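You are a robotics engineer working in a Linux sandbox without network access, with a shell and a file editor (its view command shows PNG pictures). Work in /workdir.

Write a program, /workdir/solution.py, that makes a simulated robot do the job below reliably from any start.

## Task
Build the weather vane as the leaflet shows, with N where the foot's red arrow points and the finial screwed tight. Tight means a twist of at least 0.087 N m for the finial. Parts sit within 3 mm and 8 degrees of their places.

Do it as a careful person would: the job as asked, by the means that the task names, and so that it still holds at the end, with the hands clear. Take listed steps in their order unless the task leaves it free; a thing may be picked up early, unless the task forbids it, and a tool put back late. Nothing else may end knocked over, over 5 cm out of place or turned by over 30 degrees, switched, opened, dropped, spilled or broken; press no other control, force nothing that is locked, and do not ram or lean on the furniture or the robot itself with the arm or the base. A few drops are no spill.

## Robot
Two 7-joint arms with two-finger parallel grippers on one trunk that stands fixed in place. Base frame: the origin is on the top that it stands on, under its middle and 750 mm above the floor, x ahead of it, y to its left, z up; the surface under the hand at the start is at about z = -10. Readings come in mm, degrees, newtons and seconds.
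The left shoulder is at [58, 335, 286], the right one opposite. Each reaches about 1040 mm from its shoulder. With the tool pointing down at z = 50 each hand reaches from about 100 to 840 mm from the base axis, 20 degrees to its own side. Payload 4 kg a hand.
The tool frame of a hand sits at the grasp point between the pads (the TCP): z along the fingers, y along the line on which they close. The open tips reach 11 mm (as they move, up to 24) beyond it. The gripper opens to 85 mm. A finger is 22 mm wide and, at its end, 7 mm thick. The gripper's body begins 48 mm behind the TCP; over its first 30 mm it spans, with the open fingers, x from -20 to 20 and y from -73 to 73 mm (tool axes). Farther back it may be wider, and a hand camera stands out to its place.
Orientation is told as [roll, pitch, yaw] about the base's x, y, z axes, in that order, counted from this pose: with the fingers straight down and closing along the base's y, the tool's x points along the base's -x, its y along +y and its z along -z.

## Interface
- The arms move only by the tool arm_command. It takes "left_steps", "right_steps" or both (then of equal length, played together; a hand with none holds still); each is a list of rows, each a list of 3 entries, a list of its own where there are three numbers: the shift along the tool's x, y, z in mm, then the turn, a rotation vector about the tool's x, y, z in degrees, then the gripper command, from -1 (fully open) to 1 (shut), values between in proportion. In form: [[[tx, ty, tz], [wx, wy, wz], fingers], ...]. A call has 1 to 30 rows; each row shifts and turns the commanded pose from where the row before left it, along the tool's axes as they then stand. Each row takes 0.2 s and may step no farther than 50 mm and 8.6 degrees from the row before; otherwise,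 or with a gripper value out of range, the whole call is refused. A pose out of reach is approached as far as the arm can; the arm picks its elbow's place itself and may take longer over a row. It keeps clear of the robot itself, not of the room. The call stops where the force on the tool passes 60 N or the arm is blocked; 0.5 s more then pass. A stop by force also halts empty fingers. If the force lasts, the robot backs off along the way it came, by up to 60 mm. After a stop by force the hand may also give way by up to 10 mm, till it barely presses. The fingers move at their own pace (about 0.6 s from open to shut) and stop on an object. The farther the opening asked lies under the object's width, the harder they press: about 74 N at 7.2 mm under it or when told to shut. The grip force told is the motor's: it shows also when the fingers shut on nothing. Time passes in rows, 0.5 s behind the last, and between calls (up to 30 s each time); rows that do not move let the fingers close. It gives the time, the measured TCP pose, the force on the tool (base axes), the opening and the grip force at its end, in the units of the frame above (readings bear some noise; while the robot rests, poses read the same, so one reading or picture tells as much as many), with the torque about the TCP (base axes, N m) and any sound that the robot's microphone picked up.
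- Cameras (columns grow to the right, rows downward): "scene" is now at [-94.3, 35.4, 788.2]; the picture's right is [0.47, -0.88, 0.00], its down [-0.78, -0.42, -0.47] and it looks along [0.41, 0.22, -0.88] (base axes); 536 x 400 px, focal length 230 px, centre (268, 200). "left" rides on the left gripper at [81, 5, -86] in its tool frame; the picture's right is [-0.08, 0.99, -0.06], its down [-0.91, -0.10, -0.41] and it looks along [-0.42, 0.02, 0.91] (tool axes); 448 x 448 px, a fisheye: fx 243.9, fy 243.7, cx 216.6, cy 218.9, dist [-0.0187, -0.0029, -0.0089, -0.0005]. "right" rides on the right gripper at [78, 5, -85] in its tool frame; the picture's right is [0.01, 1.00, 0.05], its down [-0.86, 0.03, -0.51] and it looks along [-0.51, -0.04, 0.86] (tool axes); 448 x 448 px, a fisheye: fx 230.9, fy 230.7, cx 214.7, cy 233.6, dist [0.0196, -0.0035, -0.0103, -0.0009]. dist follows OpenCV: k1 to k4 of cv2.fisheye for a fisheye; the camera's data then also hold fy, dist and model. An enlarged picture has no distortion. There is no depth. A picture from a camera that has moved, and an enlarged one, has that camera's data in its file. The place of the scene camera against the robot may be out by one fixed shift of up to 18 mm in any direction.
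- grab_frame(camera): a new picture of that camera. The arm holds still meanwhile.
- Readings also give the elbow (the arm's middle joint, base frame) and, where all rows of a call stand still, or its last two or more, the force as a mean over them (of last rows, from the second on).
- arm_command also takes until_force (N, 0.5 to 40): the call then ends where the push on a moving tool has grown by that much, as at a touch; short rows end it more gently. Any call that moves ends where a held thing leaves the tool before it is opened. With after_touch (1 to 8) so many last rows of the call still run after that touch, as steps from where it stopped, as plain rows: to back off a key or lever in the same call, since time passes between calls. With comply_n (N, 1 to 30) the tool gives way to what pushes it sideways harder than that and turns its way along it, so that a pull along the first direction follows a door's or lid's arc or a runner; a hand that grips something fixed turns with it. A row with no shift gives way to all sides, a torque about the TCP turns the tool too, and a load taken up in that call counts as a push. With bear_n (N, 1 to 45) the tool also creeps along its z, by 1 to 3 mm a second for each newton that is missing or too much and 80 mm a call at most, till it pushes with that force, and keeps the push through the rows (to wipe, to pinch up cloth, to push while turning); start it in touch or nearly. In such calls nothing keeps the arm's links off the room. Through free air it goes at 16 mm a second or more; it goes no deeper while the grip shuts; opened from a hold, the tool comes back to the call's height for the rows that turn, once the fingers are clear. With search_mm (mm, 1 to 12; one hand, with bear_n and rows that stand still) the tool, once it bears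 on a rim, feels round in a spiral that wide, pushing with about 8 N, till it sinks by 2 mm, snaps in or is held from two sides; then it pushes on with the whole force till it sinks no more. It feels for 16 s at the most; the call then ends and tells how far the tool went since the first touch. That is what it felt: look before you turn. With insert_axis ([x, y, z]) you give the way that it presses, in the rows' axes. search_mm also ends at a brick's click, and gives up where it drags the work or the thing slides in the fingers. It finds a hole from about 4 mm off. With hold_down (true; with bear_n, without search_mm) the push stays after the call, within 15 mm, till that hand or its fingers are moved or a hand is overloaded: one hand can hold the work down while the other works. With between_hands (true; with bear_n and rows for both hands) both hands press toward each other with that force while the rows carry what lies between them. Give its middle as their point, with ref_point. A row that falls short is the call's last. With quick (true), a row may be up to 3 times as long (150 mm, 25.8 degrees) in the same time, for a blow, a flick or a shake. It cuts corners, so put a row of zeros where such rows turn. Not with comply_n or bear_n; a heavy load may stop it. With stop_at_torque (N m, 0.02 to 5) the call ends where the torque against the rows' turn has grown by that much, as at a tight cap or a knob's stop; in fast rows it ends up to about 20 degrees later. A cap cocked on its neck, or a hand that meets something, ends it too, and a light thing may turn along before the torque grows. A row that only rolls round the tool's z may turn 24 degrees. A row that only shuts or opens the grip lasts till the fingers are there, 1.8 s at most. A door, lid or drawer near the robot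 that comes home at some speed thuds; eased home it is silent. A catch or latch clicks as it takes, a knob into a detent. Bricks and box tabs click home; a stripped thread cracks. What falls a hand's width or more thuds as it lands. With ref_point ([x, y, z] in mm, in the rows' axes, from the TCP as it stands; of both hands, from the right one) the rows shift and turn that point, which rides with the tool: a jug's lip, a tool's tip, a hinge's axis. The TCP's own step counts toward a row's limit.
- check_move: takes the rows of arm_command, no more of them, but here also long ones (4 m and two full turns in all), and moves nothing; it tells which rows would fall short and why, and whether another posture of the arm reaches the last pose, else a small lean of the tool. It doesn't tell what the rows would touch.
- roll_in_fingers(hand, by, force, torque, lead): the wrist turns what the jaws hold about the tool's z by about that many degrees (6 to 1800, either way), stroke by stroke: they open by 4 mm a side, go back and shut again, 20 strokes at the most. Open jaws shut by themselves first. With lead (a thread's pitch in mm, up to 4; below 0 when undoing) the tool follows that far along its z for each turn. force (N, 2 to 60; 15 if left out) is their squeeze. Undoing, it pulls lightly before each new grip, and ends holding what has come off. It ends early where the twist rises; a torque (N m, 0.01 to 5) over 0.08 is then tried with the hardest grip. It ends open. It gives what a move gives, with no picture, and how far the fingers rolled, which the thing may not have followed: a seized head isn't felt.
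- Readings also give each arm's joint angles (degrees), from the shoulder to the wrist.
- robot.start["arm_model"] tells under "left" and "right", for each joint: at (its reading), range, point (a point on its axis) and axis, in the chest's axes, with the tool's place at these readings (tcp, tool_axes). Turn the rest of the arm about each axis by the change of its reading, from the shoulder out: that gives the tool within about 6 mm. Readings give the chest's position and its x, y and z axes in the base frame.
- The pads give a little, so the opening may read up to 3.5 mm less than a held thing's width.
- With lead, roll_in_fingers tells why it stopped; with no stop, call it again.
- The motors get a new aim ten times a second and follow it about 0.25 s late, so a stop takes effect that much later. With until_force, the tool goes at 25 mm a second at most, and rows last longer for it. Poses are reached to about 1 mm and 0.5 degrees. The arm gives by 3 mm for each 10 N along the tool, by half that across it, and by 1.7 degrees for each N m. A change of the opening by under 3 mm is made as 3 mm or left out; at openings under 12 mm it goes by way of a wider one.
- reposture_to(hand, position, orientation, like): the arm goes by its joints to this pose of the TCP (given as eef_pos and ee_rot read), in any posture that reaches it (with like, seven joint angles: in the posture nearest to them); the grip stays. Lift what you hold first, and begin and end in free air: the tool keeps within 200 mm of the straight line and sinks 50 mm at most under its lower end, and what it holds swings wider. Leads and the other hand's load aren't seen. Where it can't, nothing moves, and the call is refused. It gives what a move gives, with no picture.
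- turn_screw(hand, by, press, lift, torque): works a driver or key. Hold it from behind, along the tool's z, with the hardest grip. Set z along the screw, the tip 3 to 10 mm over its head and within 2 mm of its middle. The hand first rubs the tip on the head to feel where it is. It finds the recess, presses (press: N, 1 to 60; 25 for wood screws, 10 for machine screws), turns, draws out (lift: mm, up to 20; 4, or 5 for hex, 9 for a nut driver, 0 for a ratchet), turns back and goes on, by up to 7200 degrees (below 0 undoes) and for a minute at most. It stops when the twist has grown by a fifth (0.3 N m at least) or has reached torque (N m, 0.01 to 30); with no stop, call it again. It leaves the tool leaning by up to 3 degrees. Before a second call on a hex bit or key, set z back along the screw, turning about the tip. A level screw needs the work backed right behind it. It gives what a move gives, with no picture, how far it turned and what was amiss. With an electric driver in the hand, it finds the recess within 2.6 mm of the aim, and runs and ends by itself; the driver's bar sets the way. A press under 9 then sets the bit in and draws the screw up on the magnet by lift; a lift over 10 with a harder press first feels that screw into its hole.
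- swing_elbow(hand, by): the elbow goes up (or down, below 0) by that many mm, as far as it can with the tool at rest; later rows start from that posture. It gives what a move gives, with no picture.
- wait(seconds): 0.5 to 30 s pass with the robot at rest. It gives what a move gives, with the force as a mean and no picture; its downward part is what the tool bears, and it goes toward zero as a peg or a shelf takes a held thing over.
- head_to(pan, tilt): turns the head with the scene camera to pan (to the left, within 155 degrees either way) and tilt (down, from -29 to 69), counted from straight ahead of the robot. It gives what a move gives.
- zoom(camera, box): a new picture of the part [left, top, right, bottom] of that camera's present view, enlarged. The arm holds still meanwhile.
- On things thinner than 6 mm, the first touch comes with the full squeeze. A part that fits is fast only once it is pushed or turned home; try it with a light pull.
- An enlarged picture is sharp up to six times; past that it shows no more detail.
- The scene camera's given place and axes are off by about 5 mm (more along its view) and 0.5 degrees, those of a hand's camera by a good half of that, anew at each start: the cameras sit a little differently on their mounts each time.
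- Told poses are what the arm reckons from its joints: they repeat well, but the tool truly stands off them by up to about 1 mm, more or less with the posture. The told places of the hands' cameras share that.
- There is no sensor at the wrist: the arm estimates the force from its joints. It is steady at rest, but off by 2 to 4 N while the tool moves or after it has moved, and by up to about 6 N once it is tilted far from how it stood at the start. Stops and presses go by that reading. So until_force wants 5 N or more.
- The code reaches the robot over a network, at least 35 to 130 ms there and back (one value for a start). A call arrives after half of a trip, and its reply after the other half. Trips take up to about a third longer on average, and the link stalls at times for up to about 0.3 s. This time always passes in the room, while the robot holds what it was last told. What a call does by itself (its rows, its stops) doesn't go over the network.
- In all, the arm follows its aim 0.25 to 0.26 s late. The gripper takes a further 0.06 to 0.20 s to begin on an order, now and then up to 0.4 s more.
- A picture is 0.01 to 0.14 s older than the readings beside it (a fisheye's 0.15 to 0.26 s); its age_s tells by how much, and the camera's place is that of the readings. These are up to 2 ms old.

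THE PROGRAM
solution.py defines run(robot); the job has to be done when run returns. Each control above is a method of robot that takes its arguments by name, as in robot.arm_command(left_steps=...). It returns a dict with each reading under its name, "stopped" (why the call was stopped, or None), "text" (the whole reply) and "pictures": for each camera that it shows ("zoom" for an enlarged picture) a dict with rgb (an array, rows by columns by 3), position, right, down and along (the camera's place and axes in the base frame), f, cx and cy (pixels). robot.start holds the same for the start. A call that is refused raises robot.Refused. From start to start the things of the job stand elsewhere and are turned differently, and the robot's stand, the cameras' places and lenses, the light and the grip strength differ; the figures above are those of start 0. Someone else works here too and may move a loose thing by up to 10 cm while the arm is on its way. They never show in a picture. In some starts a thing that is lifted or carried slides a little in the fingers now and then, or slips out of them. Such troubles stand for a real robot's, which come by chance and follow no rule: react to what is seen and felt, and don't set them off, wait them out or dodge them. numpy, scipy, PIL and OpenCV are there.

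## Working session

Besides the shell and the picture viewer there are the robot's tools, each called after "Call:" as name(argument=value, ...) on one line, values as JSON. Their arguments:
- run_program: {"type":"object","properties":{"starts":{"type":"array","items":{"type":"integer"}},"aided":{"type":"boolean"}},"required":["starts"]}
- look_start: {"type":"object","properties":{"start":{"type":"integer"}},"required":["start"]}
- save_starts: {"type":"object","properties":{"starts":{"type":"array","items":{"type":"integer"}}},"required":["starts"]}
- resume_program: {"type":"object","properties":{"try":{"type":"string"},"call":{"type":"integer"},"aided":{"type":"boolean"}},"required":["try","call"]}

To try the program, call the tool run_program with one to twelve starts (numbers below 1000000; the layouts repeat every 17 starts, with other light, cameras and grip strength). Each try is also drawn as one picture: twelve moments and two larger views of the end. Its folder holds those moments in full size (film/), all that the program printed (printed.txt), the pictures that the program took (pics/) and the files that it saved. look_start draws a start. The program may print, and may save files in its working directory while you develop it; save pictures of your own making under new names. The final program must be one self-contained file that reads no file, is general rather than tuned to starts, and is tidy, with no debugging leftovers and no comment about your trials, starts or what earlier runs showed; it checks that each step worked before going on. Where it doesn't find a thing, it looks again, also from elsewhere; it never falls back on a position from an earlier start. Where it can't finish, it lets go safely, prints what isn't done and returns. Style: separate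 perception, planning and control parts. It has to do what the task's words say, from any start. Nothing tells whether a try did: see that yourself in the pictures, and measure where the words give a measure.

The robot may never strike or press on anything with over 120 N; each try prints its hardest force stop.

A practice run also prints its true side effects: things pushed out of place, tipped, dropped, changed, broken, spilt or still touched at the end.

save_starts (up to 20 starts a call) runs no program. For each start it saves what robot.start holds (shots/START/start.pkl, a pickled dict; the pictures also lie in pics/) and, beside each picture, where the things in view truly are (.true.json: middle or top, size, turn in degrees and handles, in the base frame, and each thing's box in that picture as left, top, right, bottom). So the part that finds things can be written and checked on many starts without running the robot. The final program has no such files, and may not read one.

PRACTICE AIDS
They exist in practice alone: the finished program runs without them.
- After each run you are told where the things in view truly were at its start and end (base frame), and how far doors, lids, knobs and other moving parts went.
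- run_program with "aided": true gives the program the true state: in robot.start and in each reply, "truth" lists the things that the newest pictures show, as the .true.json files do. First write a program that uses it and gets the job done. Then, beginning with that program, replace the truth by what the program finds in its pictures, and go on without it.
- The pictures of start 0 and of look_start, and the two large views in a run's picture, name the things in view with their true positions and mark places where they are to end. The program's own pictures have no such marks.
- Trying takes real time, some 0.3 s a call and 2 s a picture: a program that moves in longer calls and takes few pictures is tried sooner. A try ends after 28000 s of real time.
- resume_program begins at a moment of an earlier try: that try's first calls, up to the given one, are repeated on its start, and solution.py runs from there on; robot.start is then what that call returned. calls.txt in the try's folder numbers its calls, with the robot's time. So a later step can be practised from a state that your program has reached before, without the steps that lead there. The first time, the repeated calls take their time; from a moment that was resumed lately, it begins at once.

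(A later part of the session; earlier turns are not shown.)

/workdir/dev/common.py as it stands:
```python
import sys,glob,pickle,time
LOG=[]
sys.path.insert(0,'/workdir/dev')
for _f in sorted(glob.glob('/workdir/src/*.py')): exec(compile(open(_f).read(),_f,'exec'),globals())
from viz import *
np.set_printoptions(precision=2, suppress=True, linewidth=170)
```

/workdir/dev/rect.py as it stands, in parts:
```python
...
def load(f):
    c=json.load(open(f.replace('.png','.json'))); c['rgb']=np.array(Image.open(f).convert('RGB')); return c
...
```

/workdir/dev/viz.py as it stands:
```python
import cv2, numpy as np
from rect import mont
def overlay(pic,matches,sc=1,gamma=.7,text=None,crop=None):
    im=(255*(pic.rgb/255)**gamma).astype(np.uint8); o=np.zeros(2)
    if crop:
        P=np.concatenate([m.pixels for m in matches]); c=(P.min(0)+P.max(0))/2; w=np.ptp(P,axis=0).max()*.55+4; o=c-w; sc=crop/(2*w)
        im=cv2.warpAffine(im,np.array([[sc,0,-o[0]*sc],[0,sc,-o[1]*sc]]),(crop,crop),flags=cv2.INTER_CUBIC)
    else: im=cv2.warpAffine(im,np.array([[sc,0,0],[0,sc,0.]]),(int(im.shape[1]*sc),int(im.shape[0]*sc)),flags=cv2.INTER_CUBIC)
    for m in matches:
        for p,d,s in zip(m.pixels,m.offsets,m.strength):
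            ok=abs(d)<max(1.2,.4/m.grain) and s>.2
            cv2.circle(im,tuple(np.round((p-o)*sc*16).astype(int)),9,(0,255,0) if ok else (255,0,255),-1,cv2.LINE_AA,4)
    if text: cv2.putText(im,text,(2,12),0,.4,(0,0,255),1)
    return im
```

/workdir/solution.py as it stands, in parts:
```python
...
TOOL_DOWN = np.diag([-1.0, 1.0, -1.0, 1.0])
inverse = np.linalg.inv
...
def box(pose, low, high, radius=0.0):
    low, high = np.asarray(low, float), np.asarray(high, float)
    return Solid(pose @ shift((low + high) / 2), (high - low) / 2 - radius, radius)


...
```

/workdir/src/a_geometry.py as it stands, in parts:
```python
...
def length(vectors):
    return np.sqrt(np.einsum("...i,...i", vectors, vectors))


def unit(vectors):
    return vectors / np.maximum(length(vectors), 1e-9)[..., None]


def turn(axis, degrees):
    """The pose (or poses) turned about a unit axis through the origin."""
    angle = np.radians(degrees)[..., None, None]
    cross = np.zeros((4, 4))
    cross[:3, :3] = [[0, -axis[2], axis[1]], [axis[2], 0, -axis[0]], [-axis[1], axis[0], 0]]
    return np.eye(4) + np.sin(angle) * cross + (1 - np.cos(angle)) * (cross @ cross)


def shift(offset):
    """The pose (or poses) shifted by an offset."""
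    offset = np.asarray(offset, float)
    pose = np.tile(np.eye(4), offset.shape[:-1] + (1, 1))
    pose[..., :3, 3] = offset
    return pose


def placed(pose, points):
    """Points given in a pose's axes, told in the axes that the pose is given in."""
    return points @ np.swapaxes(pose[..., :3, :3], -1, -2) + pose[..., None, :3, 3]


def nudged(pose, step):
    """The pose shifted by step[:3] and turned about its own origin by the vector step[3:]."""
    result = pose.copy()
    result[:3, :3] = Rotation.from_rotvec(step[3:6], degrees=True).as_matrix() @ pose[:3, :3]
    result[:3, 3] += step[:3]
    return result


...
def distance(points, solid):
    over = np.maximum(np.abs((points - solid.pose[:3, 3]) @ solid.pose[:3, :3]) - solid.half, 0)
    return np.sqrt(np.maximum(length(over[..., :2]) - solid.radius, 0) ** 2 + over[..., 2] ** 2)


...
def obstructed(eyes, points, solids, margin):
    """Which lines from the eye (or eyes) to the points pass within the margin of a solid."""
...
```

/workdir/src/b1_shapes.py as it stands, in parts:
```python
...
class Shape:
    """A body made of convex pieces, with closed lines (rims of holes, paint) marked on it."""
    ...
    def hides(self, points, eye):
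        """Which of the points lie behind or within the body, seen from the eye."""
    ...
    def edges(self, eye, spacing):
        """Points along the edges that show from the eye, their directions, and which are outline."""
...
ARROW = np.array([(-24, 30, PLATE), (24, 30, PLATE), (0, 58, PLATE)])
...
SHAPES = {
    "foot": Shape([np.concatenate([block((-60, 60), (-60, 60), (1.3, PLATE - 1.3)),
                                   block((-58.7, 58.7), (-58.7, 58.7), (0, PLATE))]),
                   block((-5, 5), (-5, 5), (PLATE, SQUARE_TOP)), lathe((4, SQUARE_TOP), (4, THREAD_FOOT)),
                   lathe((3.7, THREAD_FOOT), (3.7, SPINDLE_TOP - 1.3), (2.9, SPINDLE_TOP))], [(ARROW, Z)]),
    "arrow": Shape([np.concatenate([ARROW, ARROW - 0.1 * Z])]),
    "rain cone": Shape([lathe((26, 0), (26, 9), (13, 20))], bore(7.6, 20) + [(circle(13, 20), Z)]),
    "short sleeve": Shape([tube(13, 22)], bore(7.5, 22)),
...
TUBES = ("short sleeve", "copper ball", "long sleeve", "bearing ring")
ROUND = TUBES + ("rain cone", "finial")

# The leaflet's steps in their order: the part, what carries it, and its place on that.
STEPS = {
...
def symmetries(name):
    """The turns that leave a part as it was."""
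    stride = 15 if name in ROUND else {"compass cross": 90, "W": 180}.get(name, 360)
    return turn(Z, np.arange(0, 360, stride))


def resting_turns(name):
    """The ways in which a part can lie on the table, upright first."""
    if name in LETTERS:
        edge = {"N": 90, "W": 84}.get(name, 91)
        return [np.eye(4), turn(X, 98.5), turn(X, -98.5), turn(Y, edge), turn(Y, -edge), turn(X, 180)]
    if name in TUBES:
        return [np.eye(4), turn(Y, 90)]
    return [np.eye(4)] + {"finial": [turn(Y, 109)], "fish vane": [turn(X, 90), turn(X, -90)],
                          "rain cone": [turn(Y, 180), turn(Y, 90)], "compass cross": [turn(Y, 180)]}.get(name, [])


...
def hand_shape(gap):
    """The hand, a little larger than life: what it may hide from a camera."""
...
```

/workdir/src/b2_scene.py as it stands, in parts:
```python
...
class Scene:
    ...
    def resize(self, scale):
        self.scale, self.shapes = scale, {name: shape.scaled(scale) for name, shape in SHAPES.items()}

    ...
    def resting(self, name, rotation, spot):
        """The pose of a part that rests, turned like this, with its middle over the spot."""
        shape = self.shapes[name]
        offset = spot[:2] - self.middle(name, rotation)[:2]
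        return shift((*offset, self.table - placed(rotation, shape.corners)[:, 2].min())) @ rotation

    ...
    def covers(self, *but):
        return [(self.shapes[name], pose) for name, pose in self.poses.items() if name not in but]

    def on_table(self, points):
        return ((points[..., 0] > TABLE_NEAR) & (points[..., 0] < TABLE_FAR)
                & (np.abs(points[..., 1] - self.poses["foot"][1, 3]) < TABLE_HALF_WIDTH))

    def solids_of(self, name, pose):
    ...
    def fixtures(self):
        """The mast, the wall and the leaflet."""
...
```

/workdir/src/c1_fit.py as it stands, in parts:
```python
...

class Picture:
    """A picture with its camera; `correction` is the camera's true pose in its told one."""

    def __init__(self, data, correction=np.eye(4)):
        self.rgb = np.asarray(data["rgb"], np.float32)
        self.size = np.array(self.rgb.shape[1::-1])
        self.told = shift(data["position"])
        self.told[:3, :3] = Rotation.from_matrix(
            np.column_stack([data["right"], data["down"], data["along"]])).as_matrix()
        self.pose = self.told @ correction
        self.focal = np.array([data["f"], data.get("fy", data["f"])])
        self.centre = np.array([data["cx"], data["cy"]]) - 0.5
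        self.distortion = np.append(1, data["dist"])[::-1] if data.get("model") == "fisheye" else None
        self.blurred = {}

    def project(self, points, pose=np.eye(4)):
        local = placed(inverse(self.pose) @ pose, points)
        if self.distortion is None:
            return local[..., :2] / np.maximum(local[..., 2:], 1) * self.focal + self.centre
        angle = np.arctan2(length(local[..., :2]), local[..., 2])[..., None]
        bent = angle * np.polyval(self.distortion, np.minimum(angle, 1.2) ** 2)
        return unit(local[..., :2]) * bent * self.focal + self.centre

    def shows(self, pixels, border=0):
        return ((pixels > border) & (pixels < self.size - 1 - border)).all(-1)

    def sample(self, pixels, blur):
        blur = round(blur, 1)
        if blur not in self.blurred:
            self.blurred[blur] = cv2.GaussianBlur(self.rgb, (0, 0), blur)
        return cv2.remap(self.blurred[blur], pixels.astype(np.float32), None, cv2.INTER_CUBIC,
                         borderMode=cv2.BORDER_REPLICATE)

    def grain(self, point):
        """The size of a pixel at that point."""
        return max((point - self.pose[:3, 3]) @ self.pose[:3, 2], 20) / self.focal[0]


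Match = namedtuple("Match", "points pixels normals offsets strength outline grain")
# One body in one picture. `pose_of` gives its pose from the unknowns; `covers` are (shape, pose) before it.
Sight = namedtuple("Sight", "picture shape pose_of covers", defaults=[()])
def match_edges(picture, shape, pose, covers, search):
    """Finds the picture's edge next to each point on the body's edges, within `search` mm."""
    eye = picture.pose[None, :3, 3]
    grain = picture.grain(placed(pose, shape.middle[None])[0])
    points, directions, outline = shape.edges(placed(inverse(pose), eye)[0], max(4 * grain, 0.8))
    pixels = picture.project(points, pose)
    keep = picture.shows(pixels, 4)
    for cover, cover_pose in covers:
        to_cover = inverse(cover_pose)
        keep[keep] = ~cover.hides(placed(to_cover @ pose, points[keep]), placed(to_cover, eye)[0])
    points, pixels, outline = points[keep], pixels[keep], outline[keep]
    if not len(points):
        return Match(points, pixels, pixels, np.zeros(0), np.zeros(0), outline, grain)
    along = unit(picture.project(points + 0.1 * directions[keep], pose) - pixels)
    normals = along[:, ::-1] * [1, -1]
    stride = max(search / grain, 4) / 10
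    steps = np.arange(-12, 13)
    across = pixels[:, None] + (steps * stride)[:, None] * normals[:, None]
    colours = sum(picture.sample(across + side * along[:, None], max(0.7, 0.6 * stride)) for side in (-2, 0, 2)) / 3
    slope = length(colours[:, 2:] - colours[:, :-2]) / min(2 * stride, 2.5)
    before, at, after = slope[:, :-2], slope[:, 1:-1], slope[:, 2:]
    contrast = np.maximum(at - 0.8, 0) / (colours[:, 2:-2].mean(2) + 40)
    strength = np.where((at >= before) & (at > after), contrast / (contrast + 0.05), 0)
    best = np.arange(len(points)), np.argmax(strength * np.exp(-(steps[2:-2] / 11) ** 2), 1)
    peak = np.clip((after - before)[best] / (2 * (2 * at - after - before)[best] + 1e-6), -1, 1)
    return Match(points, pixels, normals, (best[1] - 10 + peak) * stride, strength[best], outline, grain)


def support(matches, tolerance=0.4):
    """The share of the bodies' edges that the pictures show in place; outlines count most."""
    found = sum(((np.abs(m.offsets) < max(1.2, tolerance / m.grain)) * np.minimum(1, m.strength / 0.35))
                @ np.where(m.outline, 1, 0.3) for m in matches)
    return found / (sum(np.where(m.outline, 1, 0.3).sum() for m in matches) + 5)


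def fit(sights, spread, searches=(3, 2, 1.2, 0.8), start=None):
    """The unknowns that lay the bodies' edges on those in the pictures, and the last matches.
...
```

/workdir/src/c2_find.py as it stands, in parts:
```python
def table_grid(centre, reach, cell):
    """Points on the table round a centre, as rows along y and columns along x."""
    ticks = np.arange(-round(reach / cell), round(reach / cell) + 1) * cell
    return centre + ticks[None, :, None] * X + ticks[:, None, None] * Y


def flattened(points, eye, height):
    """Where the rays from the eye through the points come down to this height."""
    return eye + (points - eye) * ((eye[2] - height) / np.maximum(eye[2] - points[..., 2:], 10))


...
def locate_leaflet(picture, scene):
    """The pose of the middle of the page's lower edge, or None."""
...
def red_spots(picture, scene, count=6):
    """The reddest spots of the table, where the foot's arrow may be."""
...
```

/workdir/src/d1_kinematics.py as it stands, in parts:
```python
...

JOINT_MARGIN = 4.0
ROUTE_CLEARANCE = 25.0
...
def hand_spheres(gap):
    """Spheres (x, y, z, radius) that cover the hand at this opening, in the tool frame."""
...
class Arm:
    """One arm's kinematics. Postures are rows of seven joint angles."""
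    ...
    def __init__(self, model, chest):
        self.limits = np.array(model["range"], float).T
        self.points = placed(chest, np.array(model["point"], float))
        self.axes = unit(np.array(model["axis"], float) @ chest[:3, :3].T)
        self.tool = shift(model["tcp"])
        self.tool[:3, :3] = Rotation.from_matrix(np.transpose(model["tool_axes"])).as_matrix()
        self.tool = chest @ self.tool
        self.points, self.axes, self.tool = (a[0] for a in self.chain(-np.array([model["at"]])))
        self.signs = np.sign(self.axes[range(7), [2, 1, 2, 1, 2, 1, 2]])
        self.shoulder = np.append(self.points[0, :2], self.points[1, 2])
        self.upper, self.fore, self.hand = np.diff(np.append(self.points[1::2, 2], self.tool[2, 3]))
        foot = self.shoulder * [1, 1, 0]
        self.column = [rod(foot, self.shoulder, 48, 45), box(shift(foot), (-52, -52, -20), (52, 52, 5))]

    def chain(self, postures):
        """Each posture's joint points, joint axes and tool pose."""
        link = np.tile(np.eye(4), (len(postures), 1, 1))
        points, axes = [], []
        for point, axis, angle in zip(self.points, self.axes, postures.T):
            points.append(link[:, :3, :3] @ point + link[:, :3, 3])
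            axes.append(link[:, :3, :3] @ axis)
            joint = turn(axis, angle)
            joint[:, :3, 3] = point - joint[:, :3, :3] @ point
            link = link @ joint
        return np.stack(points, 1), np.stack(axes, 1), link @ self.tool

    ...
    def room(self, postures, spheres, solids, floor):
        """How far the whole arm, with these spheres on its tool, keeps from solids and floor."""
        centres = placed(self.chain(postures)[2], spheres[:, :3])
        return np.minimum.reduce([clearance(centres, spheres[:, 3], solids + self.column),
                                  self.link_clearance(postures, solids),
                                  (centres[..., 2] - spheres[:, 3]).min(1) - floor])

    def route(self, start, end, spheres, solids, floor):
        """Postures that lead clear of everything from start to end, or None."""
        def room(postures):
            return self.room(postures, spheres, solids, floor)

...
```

View /tmp/m.png

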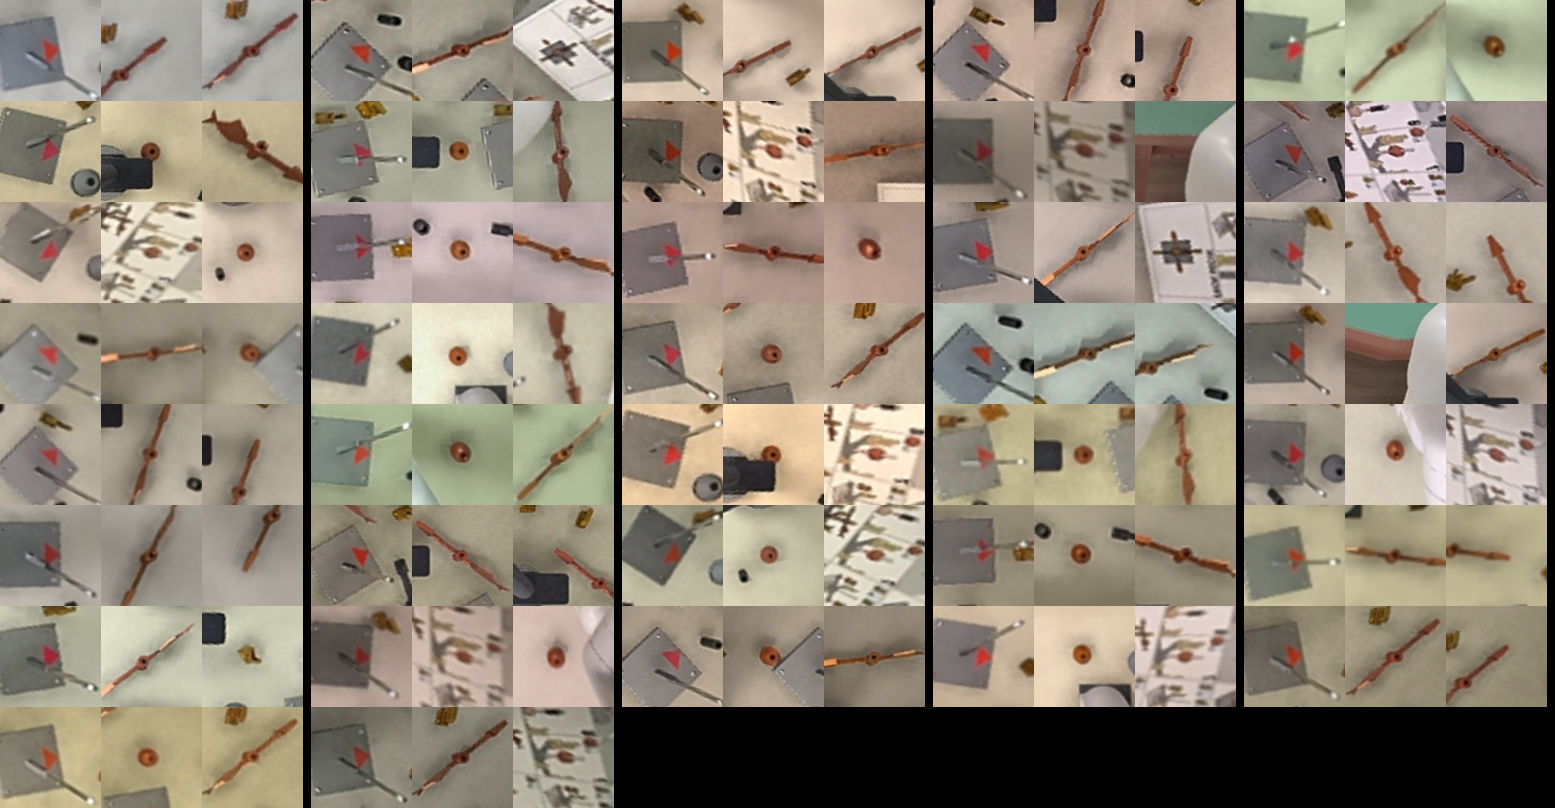

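```bash
cd /workdir && df -h . | tail -1 && sed -i '/#DBG/d' src/c2_find.py && sed -i '/^LOG=\[\]/d' dev/common.py && python3 - <<'E'
s=open('src/c1_fit.py').read()
s=s.replace('''    """A picture with its camera; `correction` is the camera's true pose in its told one."""

    def __init__(self, data, correction=np.eye(4)):
''','''    """A picture with its camera.

    `correction` is the camera's true pose in its told one; `covers` are (shape, pose) close before it.
    """

    def __init__(self, data, correction=np.eye(4), covers=()):
''')
s=s.replace("        self.pose = self.told @ correction\n","        self.pose, self.covers = self.told @ correction, list(covers)\n        self.eye = self.pose[:3, 3]\n")
s=s.replace("(point - self.pose[:3, 3]) @","(point - self.eye) @")
s=s.replace("eye = picture.pose[None, :3, 3]","eye = picture.eye[None]")
s=s.replace("for cover, cover_pose in covers:\n        to_cover = inverse(cover_pose)\n        keep[keep] = ~cover.hides(placed(to_cover @ pose, points[keep]), placed(to_cover, eye)[0])\n","")
s=s.replace("    keep = picture.shows(pixels, 4)\n    ","    keep = picture.shows(placed(pose, points), covers)\n")
s=s.replace('''    def shows(self, pixels, border=0):
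        return ((pixels > border) & (pixels < self.size - 1 - border)).all(-1)
''','''    def shows(self, points, covers=()):
        """Which of the points lie in the picture, with no cover before them."""
        pixels, rays = self.project(points), unit(points - self.eye)
        shown = ((pixels > 4) & (pixels < self.size - 5)).all(1) & (rays @ self.pose[:3, 2] > 0.55)
        for shape, pose in self.covers + list(covers):
            near = shown & (length(np.cross(placed(pose, shape.middle[None]) - self.eye, rays)) < shape.radius)
            if near.any():
                shown[near] = ~shape.hides(placed(inverse(pose), points[near]), placed(inverse(pose), self.eye[None])[0])
        return shown
''')
s=s.replace('Match = namedtuple("Match", "points pixels normals offsets strength outline grain")','Match = namedtuple("Match", "points pixels normals offsets strength outline grain share_shown")')
s=s.replace("np.zeros(0), np.zeros(0), outline, grain)","np.zeros(0), np.zeros(0), outline, grain, 0.0)").replace("strength[best], outline, grain)","strength[best], outline, grain, keep.mean())")
s+='''Finding = namedtuple("Finding", "name pose support match")


def refit(picture, scene, name, pose, spread, searches=(3, 2, 1.2, 0.8), covers=(), axes=np.eye(4)):
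    """Lays a body on the picture; `spread` is for its shifts and turns, about its middle in these axes."""
    pivot = axes.copy()
    pivot[:3, 3] = scene.middle(name, pose)
    from_pivot = inverse(pivot) @ pose

    def pose_of(step):
        return pivot @ nudged(np.eye(4), step) @ from_pivot

    step, matches = fit([Sight(picture, scene.shapes[name], pose_of, scene.covers(name) + list(covers))], spread, searches)
    return Finding(name, pose_of(step), support(matches), matches[0])


def calibrate(views, foot, camera_spread):
    """Measures the foot and the cameras together, from views of it given as (camera, picture).

    Returns the foot's pose, the kit's scale, each camera's correction and each view's support.
    """
    cameras = sorted({camera for camera, _ in views})

    def foot_pose(values):
        return nudged(foot, np.array([*values[:3], 0, 0, values[3]]))

    def correction(values, camera):
        return nudged(np.eye(4), values[5:].reshape(-1, 6)[cameras.index(camera)])

    def sight(camera, picture):
        def pose_of(values):
            true_camera = picture.told @ correction(values, camera)
            return picture.pose @ inverse(true_camera) @ foot_pose(values) @ np.diag([1 + values[4] / 100] * 3 + [1])
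        return Sight(picture, SHAPES["foot"], pose_of)

    spread = [30, 30, 3, 5, 4] + ([camera_spread] * 3 + [0.3] * 3) * len(cameras)
    values, matches = fit([sight(*view) for view in views], spread, (14, 11, 8, 6, 4, 3, 2, 1.5, 1, 0.8))
    return (foot_pose(values), 1 + values[4] / 100, {camera: correction(values, camera) for camera in cameras},
            [support([match], 0.7) for match in matches])


'''
open('src/c1_fit.py','w').write(s)
E
cat >> src/c2_find.py <<'E'
def unexplained_spots(picture, scene, solids):
    """The (place, radius) of each patch that stands out from the table and belongs to none of the solids."""
    cell = 3
    grid = table_grid(picture.eye * [1, 1, 0] + scene.table * Z, 600, cell)
    colours = picture.sample(picture.project(grid), 0.8).clip(0, 255)
    table = cv2.medianBlur(colours.astype(np.uint8), 41)
    odd = np.abs(np.log((colours + 15) / (table + 15.0))).max(2) > 0.2
    sharp = cv2.morphologyEx(np.log(colours + 15), cv2.MORPH_GRADIENT, np.ones((3, 3))).max(2) > 0.3
    odd &= (cv2.dilate(sharp.astype(np.uint8), np.ones((5, 5))) > 0) & scene.on_table(grid)
    odd[odd] = picture.shows(grid[odd])
    odd[odd] = ~obstructed(picture.eye, grid[odd], solids, 6)
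    count, labels = cv2.connectedComponents(cv2.dilate(odd.astype(np.uint8), np.ones((3, 3))))
    patches = sorted((grid[odd & (labels == label)] for label in range(1, count)), key=len, reverse=True)
    spots = [((patch.min(0) + patch.max(0)) / 2, length(np.ptp(patch, axis=0)) / 2) for patch in patches if len(patch) > 15]
    return [(place, radius) for place, radius in spots if radius < 190]


def edge_maps(picture, grid, cell):
    """For eight directions: how plainly an edge of that direction runs by each point of the grid."""
    blur = max(0.7, 0.5 * cell / picture.grain(grid.mean((0, 1))))
    dy, dx = np.gradient(np.log(picture.sample(picture.project(grid), blur).clip(0) + 30), axis=(0, 1))
    maps = []
    for cos, sin in turn(Z, np.arange(8) * 22.5)[:, :2, 0].astype(np.float32):
        contrast = np.maximum(length(dy * cos - dx * sin) - 1.5 * length(dx * cos + dy * sin) - 0.015, 0)
        maps.append(cv2.GaussianBlur(cv2.dilate(contrast / (contrast + 0.06), np.ones((3, 3))), (0, 0), 0.8))
    return np.array(maps)


def rough_matches(picture, scene, spot, ways, slack):
    """Slides each (name, resting turn) over the table round the spot, in all headings.

    Returns (likeness, name, pose) of the best few.
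    """
    cell, reach = 1.5, 150
    maps = edge_maps(picture, table_grid(spot, reach * cell, cell), cell)
    found = []
    for name, rest in ways:
        shape, upright = scene.shapes[name], abs(rest[2, 2]) > 0.99
        free = int((slack + 0.3 * shape.radius) / cell)
        windows = np.lib.stride_tricks.sliding_window_view(maps, (2 * free + 1,) * 2, (1, 2))
        period = 360 if not upright else 1 if name in ROUND else 360 / len(symmetries(name))
        scored = []
        for yaw in np.arange(0, period, 400 / shape.radius):
            pose = scene.resting(name, turn(Z, yaw) @ rest, spot)
            pose = scene.resting(name, turn(Z, yaw) @ rest, flattened(spot, picture.eye, scene.middle(name, pose)[2]))
            points, directions, outline = shape.edges(placed(inverse(pose), picture.eye[None])[0], 2 + shape.radius / 30)
            flat, ahead = (flattened(placed(pose, p), picture.eye, scene.table) for p in (points, points + directions))
            bins = np.round(np.arctan2(*(ahead - flat).T[1::-1]) * 8 / np.pi).astype(int) % 8
            column, row = (np.round((flat - spot).T[:2] / cell).astype(int) + reach - free)
            inside = (np.minimum(row, column) >= 0) & (np.maximum(row, column) < windows.shape[1])
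            weights = np.where(outline, 1, 0.3)[inside].astype(np.float32)
            likeness = np.tensordot(weights, windows[bins[inside], row[inside], column[inside]], 1) / (weights.sum() + 3)
            slide = (np.array(np.unravel_index(likeness.argmax(), likeness.shape))[::-1] - free) * cell
            moved = flattened(spot + np.append(slide, 0), picture.eye, scene.middle(name, pose)[2])
            scored.append((likeness.max(), name, scene.resting(name, turn(Z, yaw) @ rest, moved)))
        peaks = [s for i, s in enumerate(scored) if s[0] >= max(scored[i - 1][0], scored[(i + 1) % len(scored)][0])]
        found += sorted(peaks, key=lambda s: -s[0])[:3]
    return sorted(found, key=lambda s: -s[0])[:14]


def warmth(picture, shape, pose):
    """How much more yellow or red than the table a body looks."""
    inner = np.concatenate([0.7 * piece + 0.3 * piece.mean(0) for piece in shape.pieces])
    tints = [np.median(np.log((colours[..., 0] + 10) / (colours[..., 2].clip(0) + 10)))
             for colours in (picture.sample(picture.project(inner)[None], 1.0), picture.rgb[::8, ::8])]
    return tints[0] - tints[1]


def resting_spread(name, pose, room=4.0):
    """How a part at rest may be off a pose, in axes that head as it does."""
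    upright = abs(pose[2, 2]) > 0.99
    return room, room, 0.5, 2 * (not upright), 2 * (not upright), 2 * room * (name not in ROUND or not upright)


def merit(finding):
    """Of two findings at one place, the one that explains more edges has more of this."""
    return (finding.support - 0.6) * np.sqrt(len(finding.match.points))


def identify(picture, scene, spot, names, slack=20):
    """The best finding among these parts at rest near the spot, or None."""
    findings = []
    for choice in (slice(0, 1), slice(1, None)):
        ways = [(name, rest) for name in names for rest in resting_turns(name)[choice]]
        for _, name, pose in rough_matches(picture, scene, spot, ways, slack):
            finding = refit(picture, scene, name, pose, resting_spread(name, pose), (4, 3, 2, 1.2, 0.8))
            tint = warmth(picture, scene.shapes[name], finding.pose)
            if finding.match.share_shown > 0.5 and (tint < 0.3 if name in GREY else tint > 0.05):
                findings.append(finding)
        best = max(findings, key=merit, default=None)
        if best and best.support > SURE:
            break
    return best


def facing(picture, pose):
    """How squarely a letter's face is seen, from 0 to 1."""
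    return abs(unit(picture.eye - pose[:3, 3]) @ pose[:3, 1])


E
python3 - <<'E'
s=open('/workdir/src/b1_shapes.py').read()
s=s.replace('ROUND = TUBES + ("rain cone", "finial")\n','ROUND = TUBES + ("rain cone", "finial")\nGREY = ("foot", "rain cone", "short sleeve", "compass cross", "long sleeve")\n')
s=s.replace('''    "arrow": Shape([np.concatenate([ARROW, ARROW - 0.1 * Z])]),\n''','')
s=s.replace('can lie on the table, upright first.','can rest on the table, the usual one first.')
s=s.replace('''    return [np.eye(4)] + {"finial": [turn(Y, 109)], "fish vane": [turn(X, 90), turn(X, -90)],
                          "rain cone": [turn(Y, 180), turn(Y, 90)], "compass cross": [turn(Y, 180)]}.get(name, [])''','''    if name == "finial":
        return [turn(Y, 109), np.eye(4)]
    return [np.eye(4)] + {"fish vane": [turn(X, 90), turn(X, -90)], "rain cone": [turn(Y, 180), turn(Y, 90)],
                          "compass cross": [turn(Y, 180)]}.get(name, [])''')
open('/workdir/src/b1_shapes.py','w').write(s)
s=open('/workdir/src/c1_fit.py').read()
s=s.replace('class Picture:','SURE, LIKELY = 0.8, 0.65   # shares of a body\'s edges that a picture must show in place\n\n\nclass Picture:')
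open('/workdir/src/c1_fit.py','w').write(s)
E
cat > src/d2_plan.py <<'E'
LOOSE_HEIGHT = 65.0   # no loose part stands taller than this


def transit_floor(scene):
    """The height that a travelling hand keeps above: that of whatever may stand about unseen."""
    return scene.table + (290 if scene.leaflet is None or "foot" not in scene.poses else LOOSE_HEIGHT)


def obstacles(scene, hand, *but, other_posture=None):
    """All that a hand must keep off, with the other arm at rest unless its posture is given."""
    solids = scene.solids(*but) + hand.other.arm.solids(hand.other.arm.rest if other_posture is None else other_posture)
    if "foot" in scene.poses:
        across = [pose[1, 3] for pose in scene.poses.values()]
        middle = scene.poses["foot"][1, 3]
        left, right = max(middle + TABLE_HALF_WIDTH, max(across) + 180), min(middle - TABLE_HALF_WIDTH, min(across) - 180)
        solids += [box(np.eye(4), (-1000, near, -100), (1000, far, 230)) for near, far in ((left, 2000), (-2000, right))]
    return solids


def plan_way(scene, hand, posture):
    """The postures by which a hand gets to a posture with what it holds, or None."""
    solids = obstacles(scene, hand, other_posture=hand.other.posture)
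    return hand.arm.route(hand.posture, posture, hand.spheres(scene), solids, transit_floor(scene))


def plan_views(scene, hand, target, bearings, slants, ranges, *but):
    """(cost, posture) from which the hand's camera sees the target, the best first.

    The camera stands at one of the bearings from the target, slanted from the vertical.
    """
    choices = np.array(list(itertools.product(bearings, slants, ranges, (0, 90, -90, 180))), float)
    bearing, slant, span, roll = choices.T
    eyes = shift(target) @ turn(Z, bearing) @ turn(Y, slant) @ shift(span[:, None] * Z) @ turn(Z, roll)
    tools = eyes @ turn(Y, 15) @ TOOL_DOWN @ shift(-hand.camera.mount[:3, 3])
    solids, spheres = obstacles(scene, hand), hand.spheres(scene)
    postures, costs = hand.arm.reach(tools, solids, hand.posture)
    costs += np.abs(slant - slants[0]) / 20 + np.abs(span - ranges[0]) / 100
    good = np.flatnonzero(np.isfinite(costs))
    screens = [solid for name in scene.poses if name not in but for solid in scene.solids_of(name, scene.poses[name])]
    good = good[~obstructed(eyes[good, :3, 3], target, screens + scene.fixtures() + hand.arm.column + hand.other.arm.column, 12)]
    good = good[hand.arm.room(postures[good], spheres, solids, transit_floor(scene)) > 20] if len(good) else good
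    return [(costs[i], postures[i]) for i in good[np.argsort(costs[good])][:4]]


E
python3 - <<'E'
k=open('/workdir/src/d1_kinematics.py').read()
k=k.replace('''(52, 52, 5))]
''','''(52, 52, 5))]
        outward = turn(Z, 60 * np.sign(foot[1]))
        self.rest = self.reach((shift(foot) @ outward @ shift((300, 0, 430)) @ turn(Z, np.arange(0, 360, 90)) @ TOOL_DOWN),
                               [], np.zeros(7))
        self.rest = self.rest[0][self.rest[1].argmin()]
''')
open('/workdir/src/d1_kinematics.py','w').write(k)
E
cat > /tmp/t.py <<'E'
import sys; sys.path.insert(0,'/workdir/dev')
from common import *
st=pickle.load(open('shots/0/start.pkl','rb'))
chest=shift(st['chest position'])
for h in('left','right'):
    a=Arm(st['arm_model'][h],chest); print(a.rest,a.signs,a.chain(a.rest[None])[2][0],a.upper,a.fore,a.hand)
import os
print(min(min(pickle.load(open(f'shots/{s}/start.pkl','rb'))[h+'_eef_pos'][2] for h in('left','right')) for s in os.listdir('shots')))
E
python3 /tmp/t.py; head -30 runs/008_start5/calls.txt | cut -c1-220
```

```text
/dev/vda        252G  1.7G   80G   3% /
[-60.    -1.72   0.    85.68   0.    96.03  90.01] [-1.  1.  1.  1.  1.  1.  1.] [[  0.87  -0.5    0.   211.33]
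 [ -0.5   -0.87   0.   588.81]
 [  0.    -0.    -1.   430.01]
 [  0.     0.     0.     1.  ]] 420.7461218722565 314.33391499972856 309.49995202675655
[-60.    -1.71  -0.    85.69  -0.    96.02 -90.  ] [ 1.  1. -1.  1. -1.  1. -1.] [[  -0.87   -0.5    -0.    211.39]
 [  -0.5     0.87   -0.   -589.39]
 [   0.     -0.     -1.    430.  ]
 [   0.      0.      0.      1.  ]] 420.8228267726589 314.31509379807017 309.49998350950204
343.3
1 5.5 s reposture_to
2 10.0 s reposture_to
3 11.3 s head_to
4 11.4 s grab_frame
5 11.6 s zoom
6 11.7 s zoom
7 11.8 s zoom
8 11.9 s zoom
9 12.0 s zoom
10 12.1 s zoom
11 12.3 s zoom
12 13.7 s arm_command
13 14.8 s wait
14 14.9 s zoom
15 16.1 s arm_command
16 17.2 s wait
17 17.4 s zoom
18 18.6 s arm_command
19 19.7 s wait
20 19.8 s zoom
21 21.0 s arm_command
22 22.1 s wait
23 22.2 s zoom
24 23.5 s arm_command
25 24.6 s wait
26 24.7 s zoom
27 25.9 s arm_command
28 27.0 s wait
29 27.1 s zoom
30 38.8 s reposture_to
```

```bash
cd /workdir && python3 - <<'E'
k=open('/workdir/src/d1_kinematics.py').read()
a=k.index("        outward = turn"); b=k.index("\n    def chain")
k=k[:a]+k[b:]
k=k.replace("JOINT_MARGIN = 4.0","REST = np.array([-60.0, -2, 0, 86, 0, 96, 0])   # the posture of an idle arm, turned to its own side\nJOINT_MARGIN = 4.0")
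open('/workdir/src/d1_kinematics.py','w').write(k)
k=open('/workdir/src/d2_plan.py').read()
k=k.replace("other_posture=None","other_posture=REST").replace("hand.other.arm.rest if other_posture is None else other_posture","other_posture")
open('/workdir/src/d2_plan.py','w').write(k)
E
cat > src/e1_control.py <<'E'
# =============================================================================
# Control
# =============================================================================

FULL_OPENING = 85.0


class Setback(Exception):
    """A step has not worked."""


class Link:
    """The robot's controls, with the newest readings kept."""

    def __init__(self, robot):
        self.robot, self.readings = robot, dict(robot.start)

    def call(self, control, **arguments):
        try:
            reply = getattr(self.robot, control)(**arguments)
        except self.robot.Refused as refusal:
            raise Setback(f"{control} was refused: {refusal}") from refusal
        self.readings.update(reply)
        return reply


class Camera:
    """The scene camera, or that of a hand."""

    def __init__(self, link, name, hand=None):
        self.link, self.name, self.hand = link, name, hand
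        self.correction = np.eye(4)
        self.last = None
        self.wide()
        self.mount = inverse(hand.pose) @ self.last.told if hand else None

    def develop(self, data):
        covers = [(hand_shape(round(min(self.hand.gap, FULL_OPENING))), self.hand.pose)] if self.hand else []
        return Picture(data, self.correction, covers)

    def wide(self):
        self.last = self.develop(self.link.call("grab_frame", camera=self.name)["pictures"][self.name])
        return self.last

    def close_up(self, points, margin):
        """An enlarged picture of the points and so many mm round them."""
        pose = (self.hand.pose @ self.mount if self.hand else self.last.told) @ self.correction
        local = placed(inverse(pose), np.reshape(points, (-1, 3)))
        pixels = self.last.project(local, self.last.pose)
        border = self.last.focal * margin / length(local)[:, None]
        size = self.last.size
        low, high = np.clip([(pixels - border).min(0), (pixels + border).max(0)], 0, size)
        half = size / 2 * np.clip(((high - low) / size).max(), 1 / 6, 0.75)
        middle = np.clip((low + high) / 2, half, size - half)
        frame = np.concatenate([middle - half, middle + half]).round(1).tolist()
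        return self.develop(self.link.call("zoom", camera=self.name, box=frame)["pictures"]["zoom"])


class Hand:
    """One arm with its gripper and camera. `load` names what it holds, `hold` is that part's pose in the tool."""

    def __init__(self, link, side):
        self.link, self.side, self.other = link, side, None
        chest = shift(link.readings["chest position"])
        chest[:3, :3] = np.transpose(link.readings["chest axes"])
        self.arm = Arm(link.readings["arm_model"][side], chest)
        self.aim, self.opening = self.pose, FULL_OPENING
        self.load, self.hold = None, None
        self.camera = Camera(link, side, self)

    def reading(self, name):
        return np.array(self.link.readings[f"{self.side}_{name}"], float)

    @property
    def pose(self):
        pose = shift(self.reading("eef_pos"))
        pose[:3, :3] = Rotation.from_euler("xyz", self.reading("ee_rot"), degrees=True).as_matrix()
        return pose @ TOOL_DOWN

    @property
    def posture(self):
        return self.reading("joint angles")

    @property
    def gap(self):
        return float(self.reading("finger_gap"))

    def spheres(self, scene):
        """Spheres in the tool frame that cover the hand and its load."""
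        own = hand_spheres(round(min(self.gap, FULL_OPENING)))
        return own if self.load is None else np.concatenate([own, part_spheres(scene.shapes[self.load], self.hold)])

    def travel(self, way):
        """Goes by the joints through these postures."""
        for posture, tool in zip(way, self.arm.chain(way)[2]):
            angles = Rotation.from_matrix((tool @ TOOL_DOWN)[:3, :3]).as_euler("xyz", degrees=True)
            reply = self.link.call("reposture_to", hand=self.side, position=tool[:3, 3].tolist(),
                                   orientation=angles.tolist(), like=posture.tolist())
            self.aim = self.pose
            if reply["stopped"] or length(self.pose[:3, 3] - tool[:3, 3]) > 10:
                raise Setback(f"the {self.side} arm stopped on its way: {reply['stopped']}")
            self.aim = tool


E
cat > src/f1_lookout.py <<'E'
# =============================================================================
# The job
# =============================================================================

class Lookout:
    """Moves the cameras about and keeps the scene up to date."""

    def __init__(self, link, hands, scene):
        self.link, self.hands, self.scene = link, hands, scene
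        self.head = Camera(link, "scene")

    def go(self, hand, posture):
        """Takes a hand to a posture, with the other arm out of the way."""
        if np.abs(hand.other.posture - REST).max() > 15:
            self.park(hand.other)
        way = plan_way(self.scene, hand, posture)
        if way is None:
            raise Setback(f"the {hand.side} arm has no clear way")
        hand.travel(way)

    def park(self, hand):
        way = plan_way(self.scene, hand, REST)
        if way is None:
            raise Setback(f"the {hand.side} arm has no clear way to its rest")
        hand.travel(way)

    def view(self, hands, target, bearings, slants, ranges, *but):
        """Brings one of the hands' cameras to bear on the target. Returns that hand, or None."""
        options = [(cost + np.abs(hand.other.posture - REST).max() / 200, hand, posture) for hand in hands
                   for cost, posture in plan_views(self.scene, hand, target, bearings, slants, ranges, *but)]
        for _, hand, posture in sorted(options, key=lambda option: option[0])[:3]:
            with suppress(Setback):
                self.go(hand, posture)
                return hand
        return None

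    def get_bearings(self):
        """Finds the leaflet and the foot, and measures the table, the kit's size and the cameras on the foot."""
        scene = self.scene
        for hand in sorted(self.hands, key=lambda h: -h.pose[1, 3] * h.arm.shoulder[1]):
            self.park(hand)
        for pan, tilt in ((0, 52), (25, 50), (-25, 50), (10, 40), (-10, 62), (50, 50), (-50, 50)):
            self.link.call("head_to", pan=pan, tilt=tilt)
            overview = self.head.wide()
            scene.leaflet, scene.leaflet_doubt = locate_leaflet(overview, scene), 50.0
            close = self.spot_foot(overview)
            if close and scene.leaflet is not None:
                break
        else:
            raise Setback("the foot and the leaflet are not both in sight")
        first_guess = scene.poses["foot"]
        self.measure_foot()
        self.adjust_head(close, first_guess)
        leaflet = locate_leaflet(overview.corrected(self.head.correction), scene)
        if leaflet is not None:
            scene.leaflet, scene.leaflet_doubt = leaflet, 8.0

    def spot_foot(self, overview):
        """Puts the foot into the scene, roughly. Returns the picture that shows it, or None."""
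        for spot in red_spots(overview, self.scene):
            close = self.head.close_up([spot, spot + 100 * Z], 130)
            finding = find_foot(close, self.scene, spot)
            if finding:
                self.scene.poses["foot"] = finding.pose
                return close
        return None

    def measure_foot(self):
        scene, views = self.scene, []
        for hand in self.hands:
            home = np.degrees(np.arctan2(*(hand.arm.shoulder - scene.poses["foot"][:3, 3])[1::-1]))
            for side, slant, span in ((0, 15, 420), (60, 50, 300), (0, 60, 270), (-60, 50, 300), (-90, 10, 400), (90, 10, 400), (0, 35, 330)):
                target = scene.poses["foot"][:3, 3] + 70 * Z
                if not self.view([hand], target, home + side + np.arange(-30, 31, 15), slant + np.array([0, -10, 10]),
                                 (span, span + 50, span + 110), "foot"):
                    continue
                close = hand.camera.close_up(placed(scene.poses["foot"], scene.shapes["foot"].corners), 15 if views else 45)
                finding = find_foot(close, scene, scene.poses["foot"][:3, 3])
                if finding:
                    scene.poses["foot"] = finding.pose
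                    views.append((hand.side, close))
        if not views:
            raise Setback("the hands' cameras don't see the foot")
        foot, scale, corrections, supports = calibrate(views, scene.poses["foot"], 3.0)
        for hand in self.hands:
            if sum(good > LIKELY for (side, _), good in zip(views, supports) if side == hand.side) < 3:
                raise Setback(f"the {hand.side} camera can't be measured on the foot")
            hand.camera.correction = corrections[hand.side]
        scene.poses["foot"], scene.table = foot, foot[2, 3]
        scene.resize(scale)

    def adjust_head(self, close, first_guess):
        pass

    def search(self, names, near=None, looks=30):
        """Looks over the table, most where it has looked least, until these parts are in the scene."""
        scene = self.scene
        grid = table_grid(np.array([290, scene.poses["foot"][1, 3], scene.table]), TABLE_HALF_WIDTH, 30)
        promise = scene.on_table(grid) * (1.0 if near is None else np.exp(-length(grid - near) / 200))
        for solid in scene.fixtures() + [solid for hand in self.hands for solid in hand.arm.column]:
            promise[distance(grid + 20 * Z, solid) < 10] = 0
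        for look in range(looks):
            if all(name in scene.poses for name in names):
                return
            target = grid.reshape(-1, 3)[(promise * cv2.GaussianBlur(promise, (0, 0), 5, borderType=cv2.BORDER_CONSTANT)).argmax()]
            hand = self.view(self.hands, target + 20 * Z, np.arange(0, 360, 30) + 11 * look,
                             np.roll([15, 30, 45], look // 10), (430, 350, 280))
            promise[length(grid - target) < 70] *= 0.3
            if hand:
                picture = hand.camera.wide()
                points = grid.reshape(-1, 3)
                seen = picture.shows(points) & (unit(picture.eye - points)[:, 2] > 0.6)
                seen[seen] = ~obstructed(picture.eye, points[seen], self.screens(hand), 15)
                promise[seen.reshape(promise.shape)] *= 0.1
                self.take_stock(hand, picture)

    def screens(self, hand):
        """All known things that may stand before the table, seen from this hand."""
        return self.scene.solids() + hand.other.arm.solids(hand.other.posture) + hand.arm.solids(hand.posture)[:-1]

    def take_stock(self, hand, picture):
        """Enters the parts that a wide picture shows and the scene lacks."""
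        scene, tried, unread = self.scene, [], []
        for _ in range(16):
            solids = self.screens(hand) + [solid for f in unread for solid in scene.solids_of("W", f.pose)]
            spots = [(spot, radius) for spot, radius in unexplained_spots(picture, scene, solids)
                     if unit(picture.eye - spot)[2] > 0.55 and all(length(spot - old) > 15 for old in tried)]
            if not spots:
                break
            spot, radius = spots[0]
            tried.append(spot)
            close = hand.camera.close_up(spot, radius + 30)
            finding = identify(close, scene, spot, [name for name in STEPS if scene.shapes[name].radius < 2 * radius + 25])
            if finding and finding.name in LETTERS and finding.support > 0.5:
                if facing(close, finding.pose) < 0.45 or finding.support < SURE:
                    unread.append(finding)
                    continue
            self.enter(finding)
        for finding in unread:
            self.enter(self.read_letter(finding))

    def read_letter(self, finding):
        """Looks at a letter's face."""
        scene = self.scene
        middle, upright = scene.middle(finding.name, finding.pose), abs(finding.pose[2, 1]) < 0.5
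        bearings = np.degrees(np.arctan2(*finding.pose[1::-1, 1])) + np.add.outer((0, 180), (0, -20, 20, -35, 35)).ravel()
        hand = self.view(self.hands, middle, bearings, (45, 38, 55) if upright else (15, 30), (260, 210, 330, 400))
        if hand is None:
            return None
        close = hand.camera.close_up(middle, 60)
        finding = identify(close, scene, flattened(middle, close.eye, scene.table), LETTERS + ROUND, 10)
        return finding if finding and (finding.name not in LETTERS or facing(close, finding.pose) > 0.35) else None

    def enter(self, finding):
        if finding and finding.support > LIKELY and finding.name not in self.scene.mounted:
            known = self.scene.poses.get(finding.name)
            if known is None or finding.support > SURE and length(known[:3, 3] - finding.pose[:3, 3]) < 130:
                self.scene.poses[finding.name] = finding.pose


E
```

```text
(no output)
```

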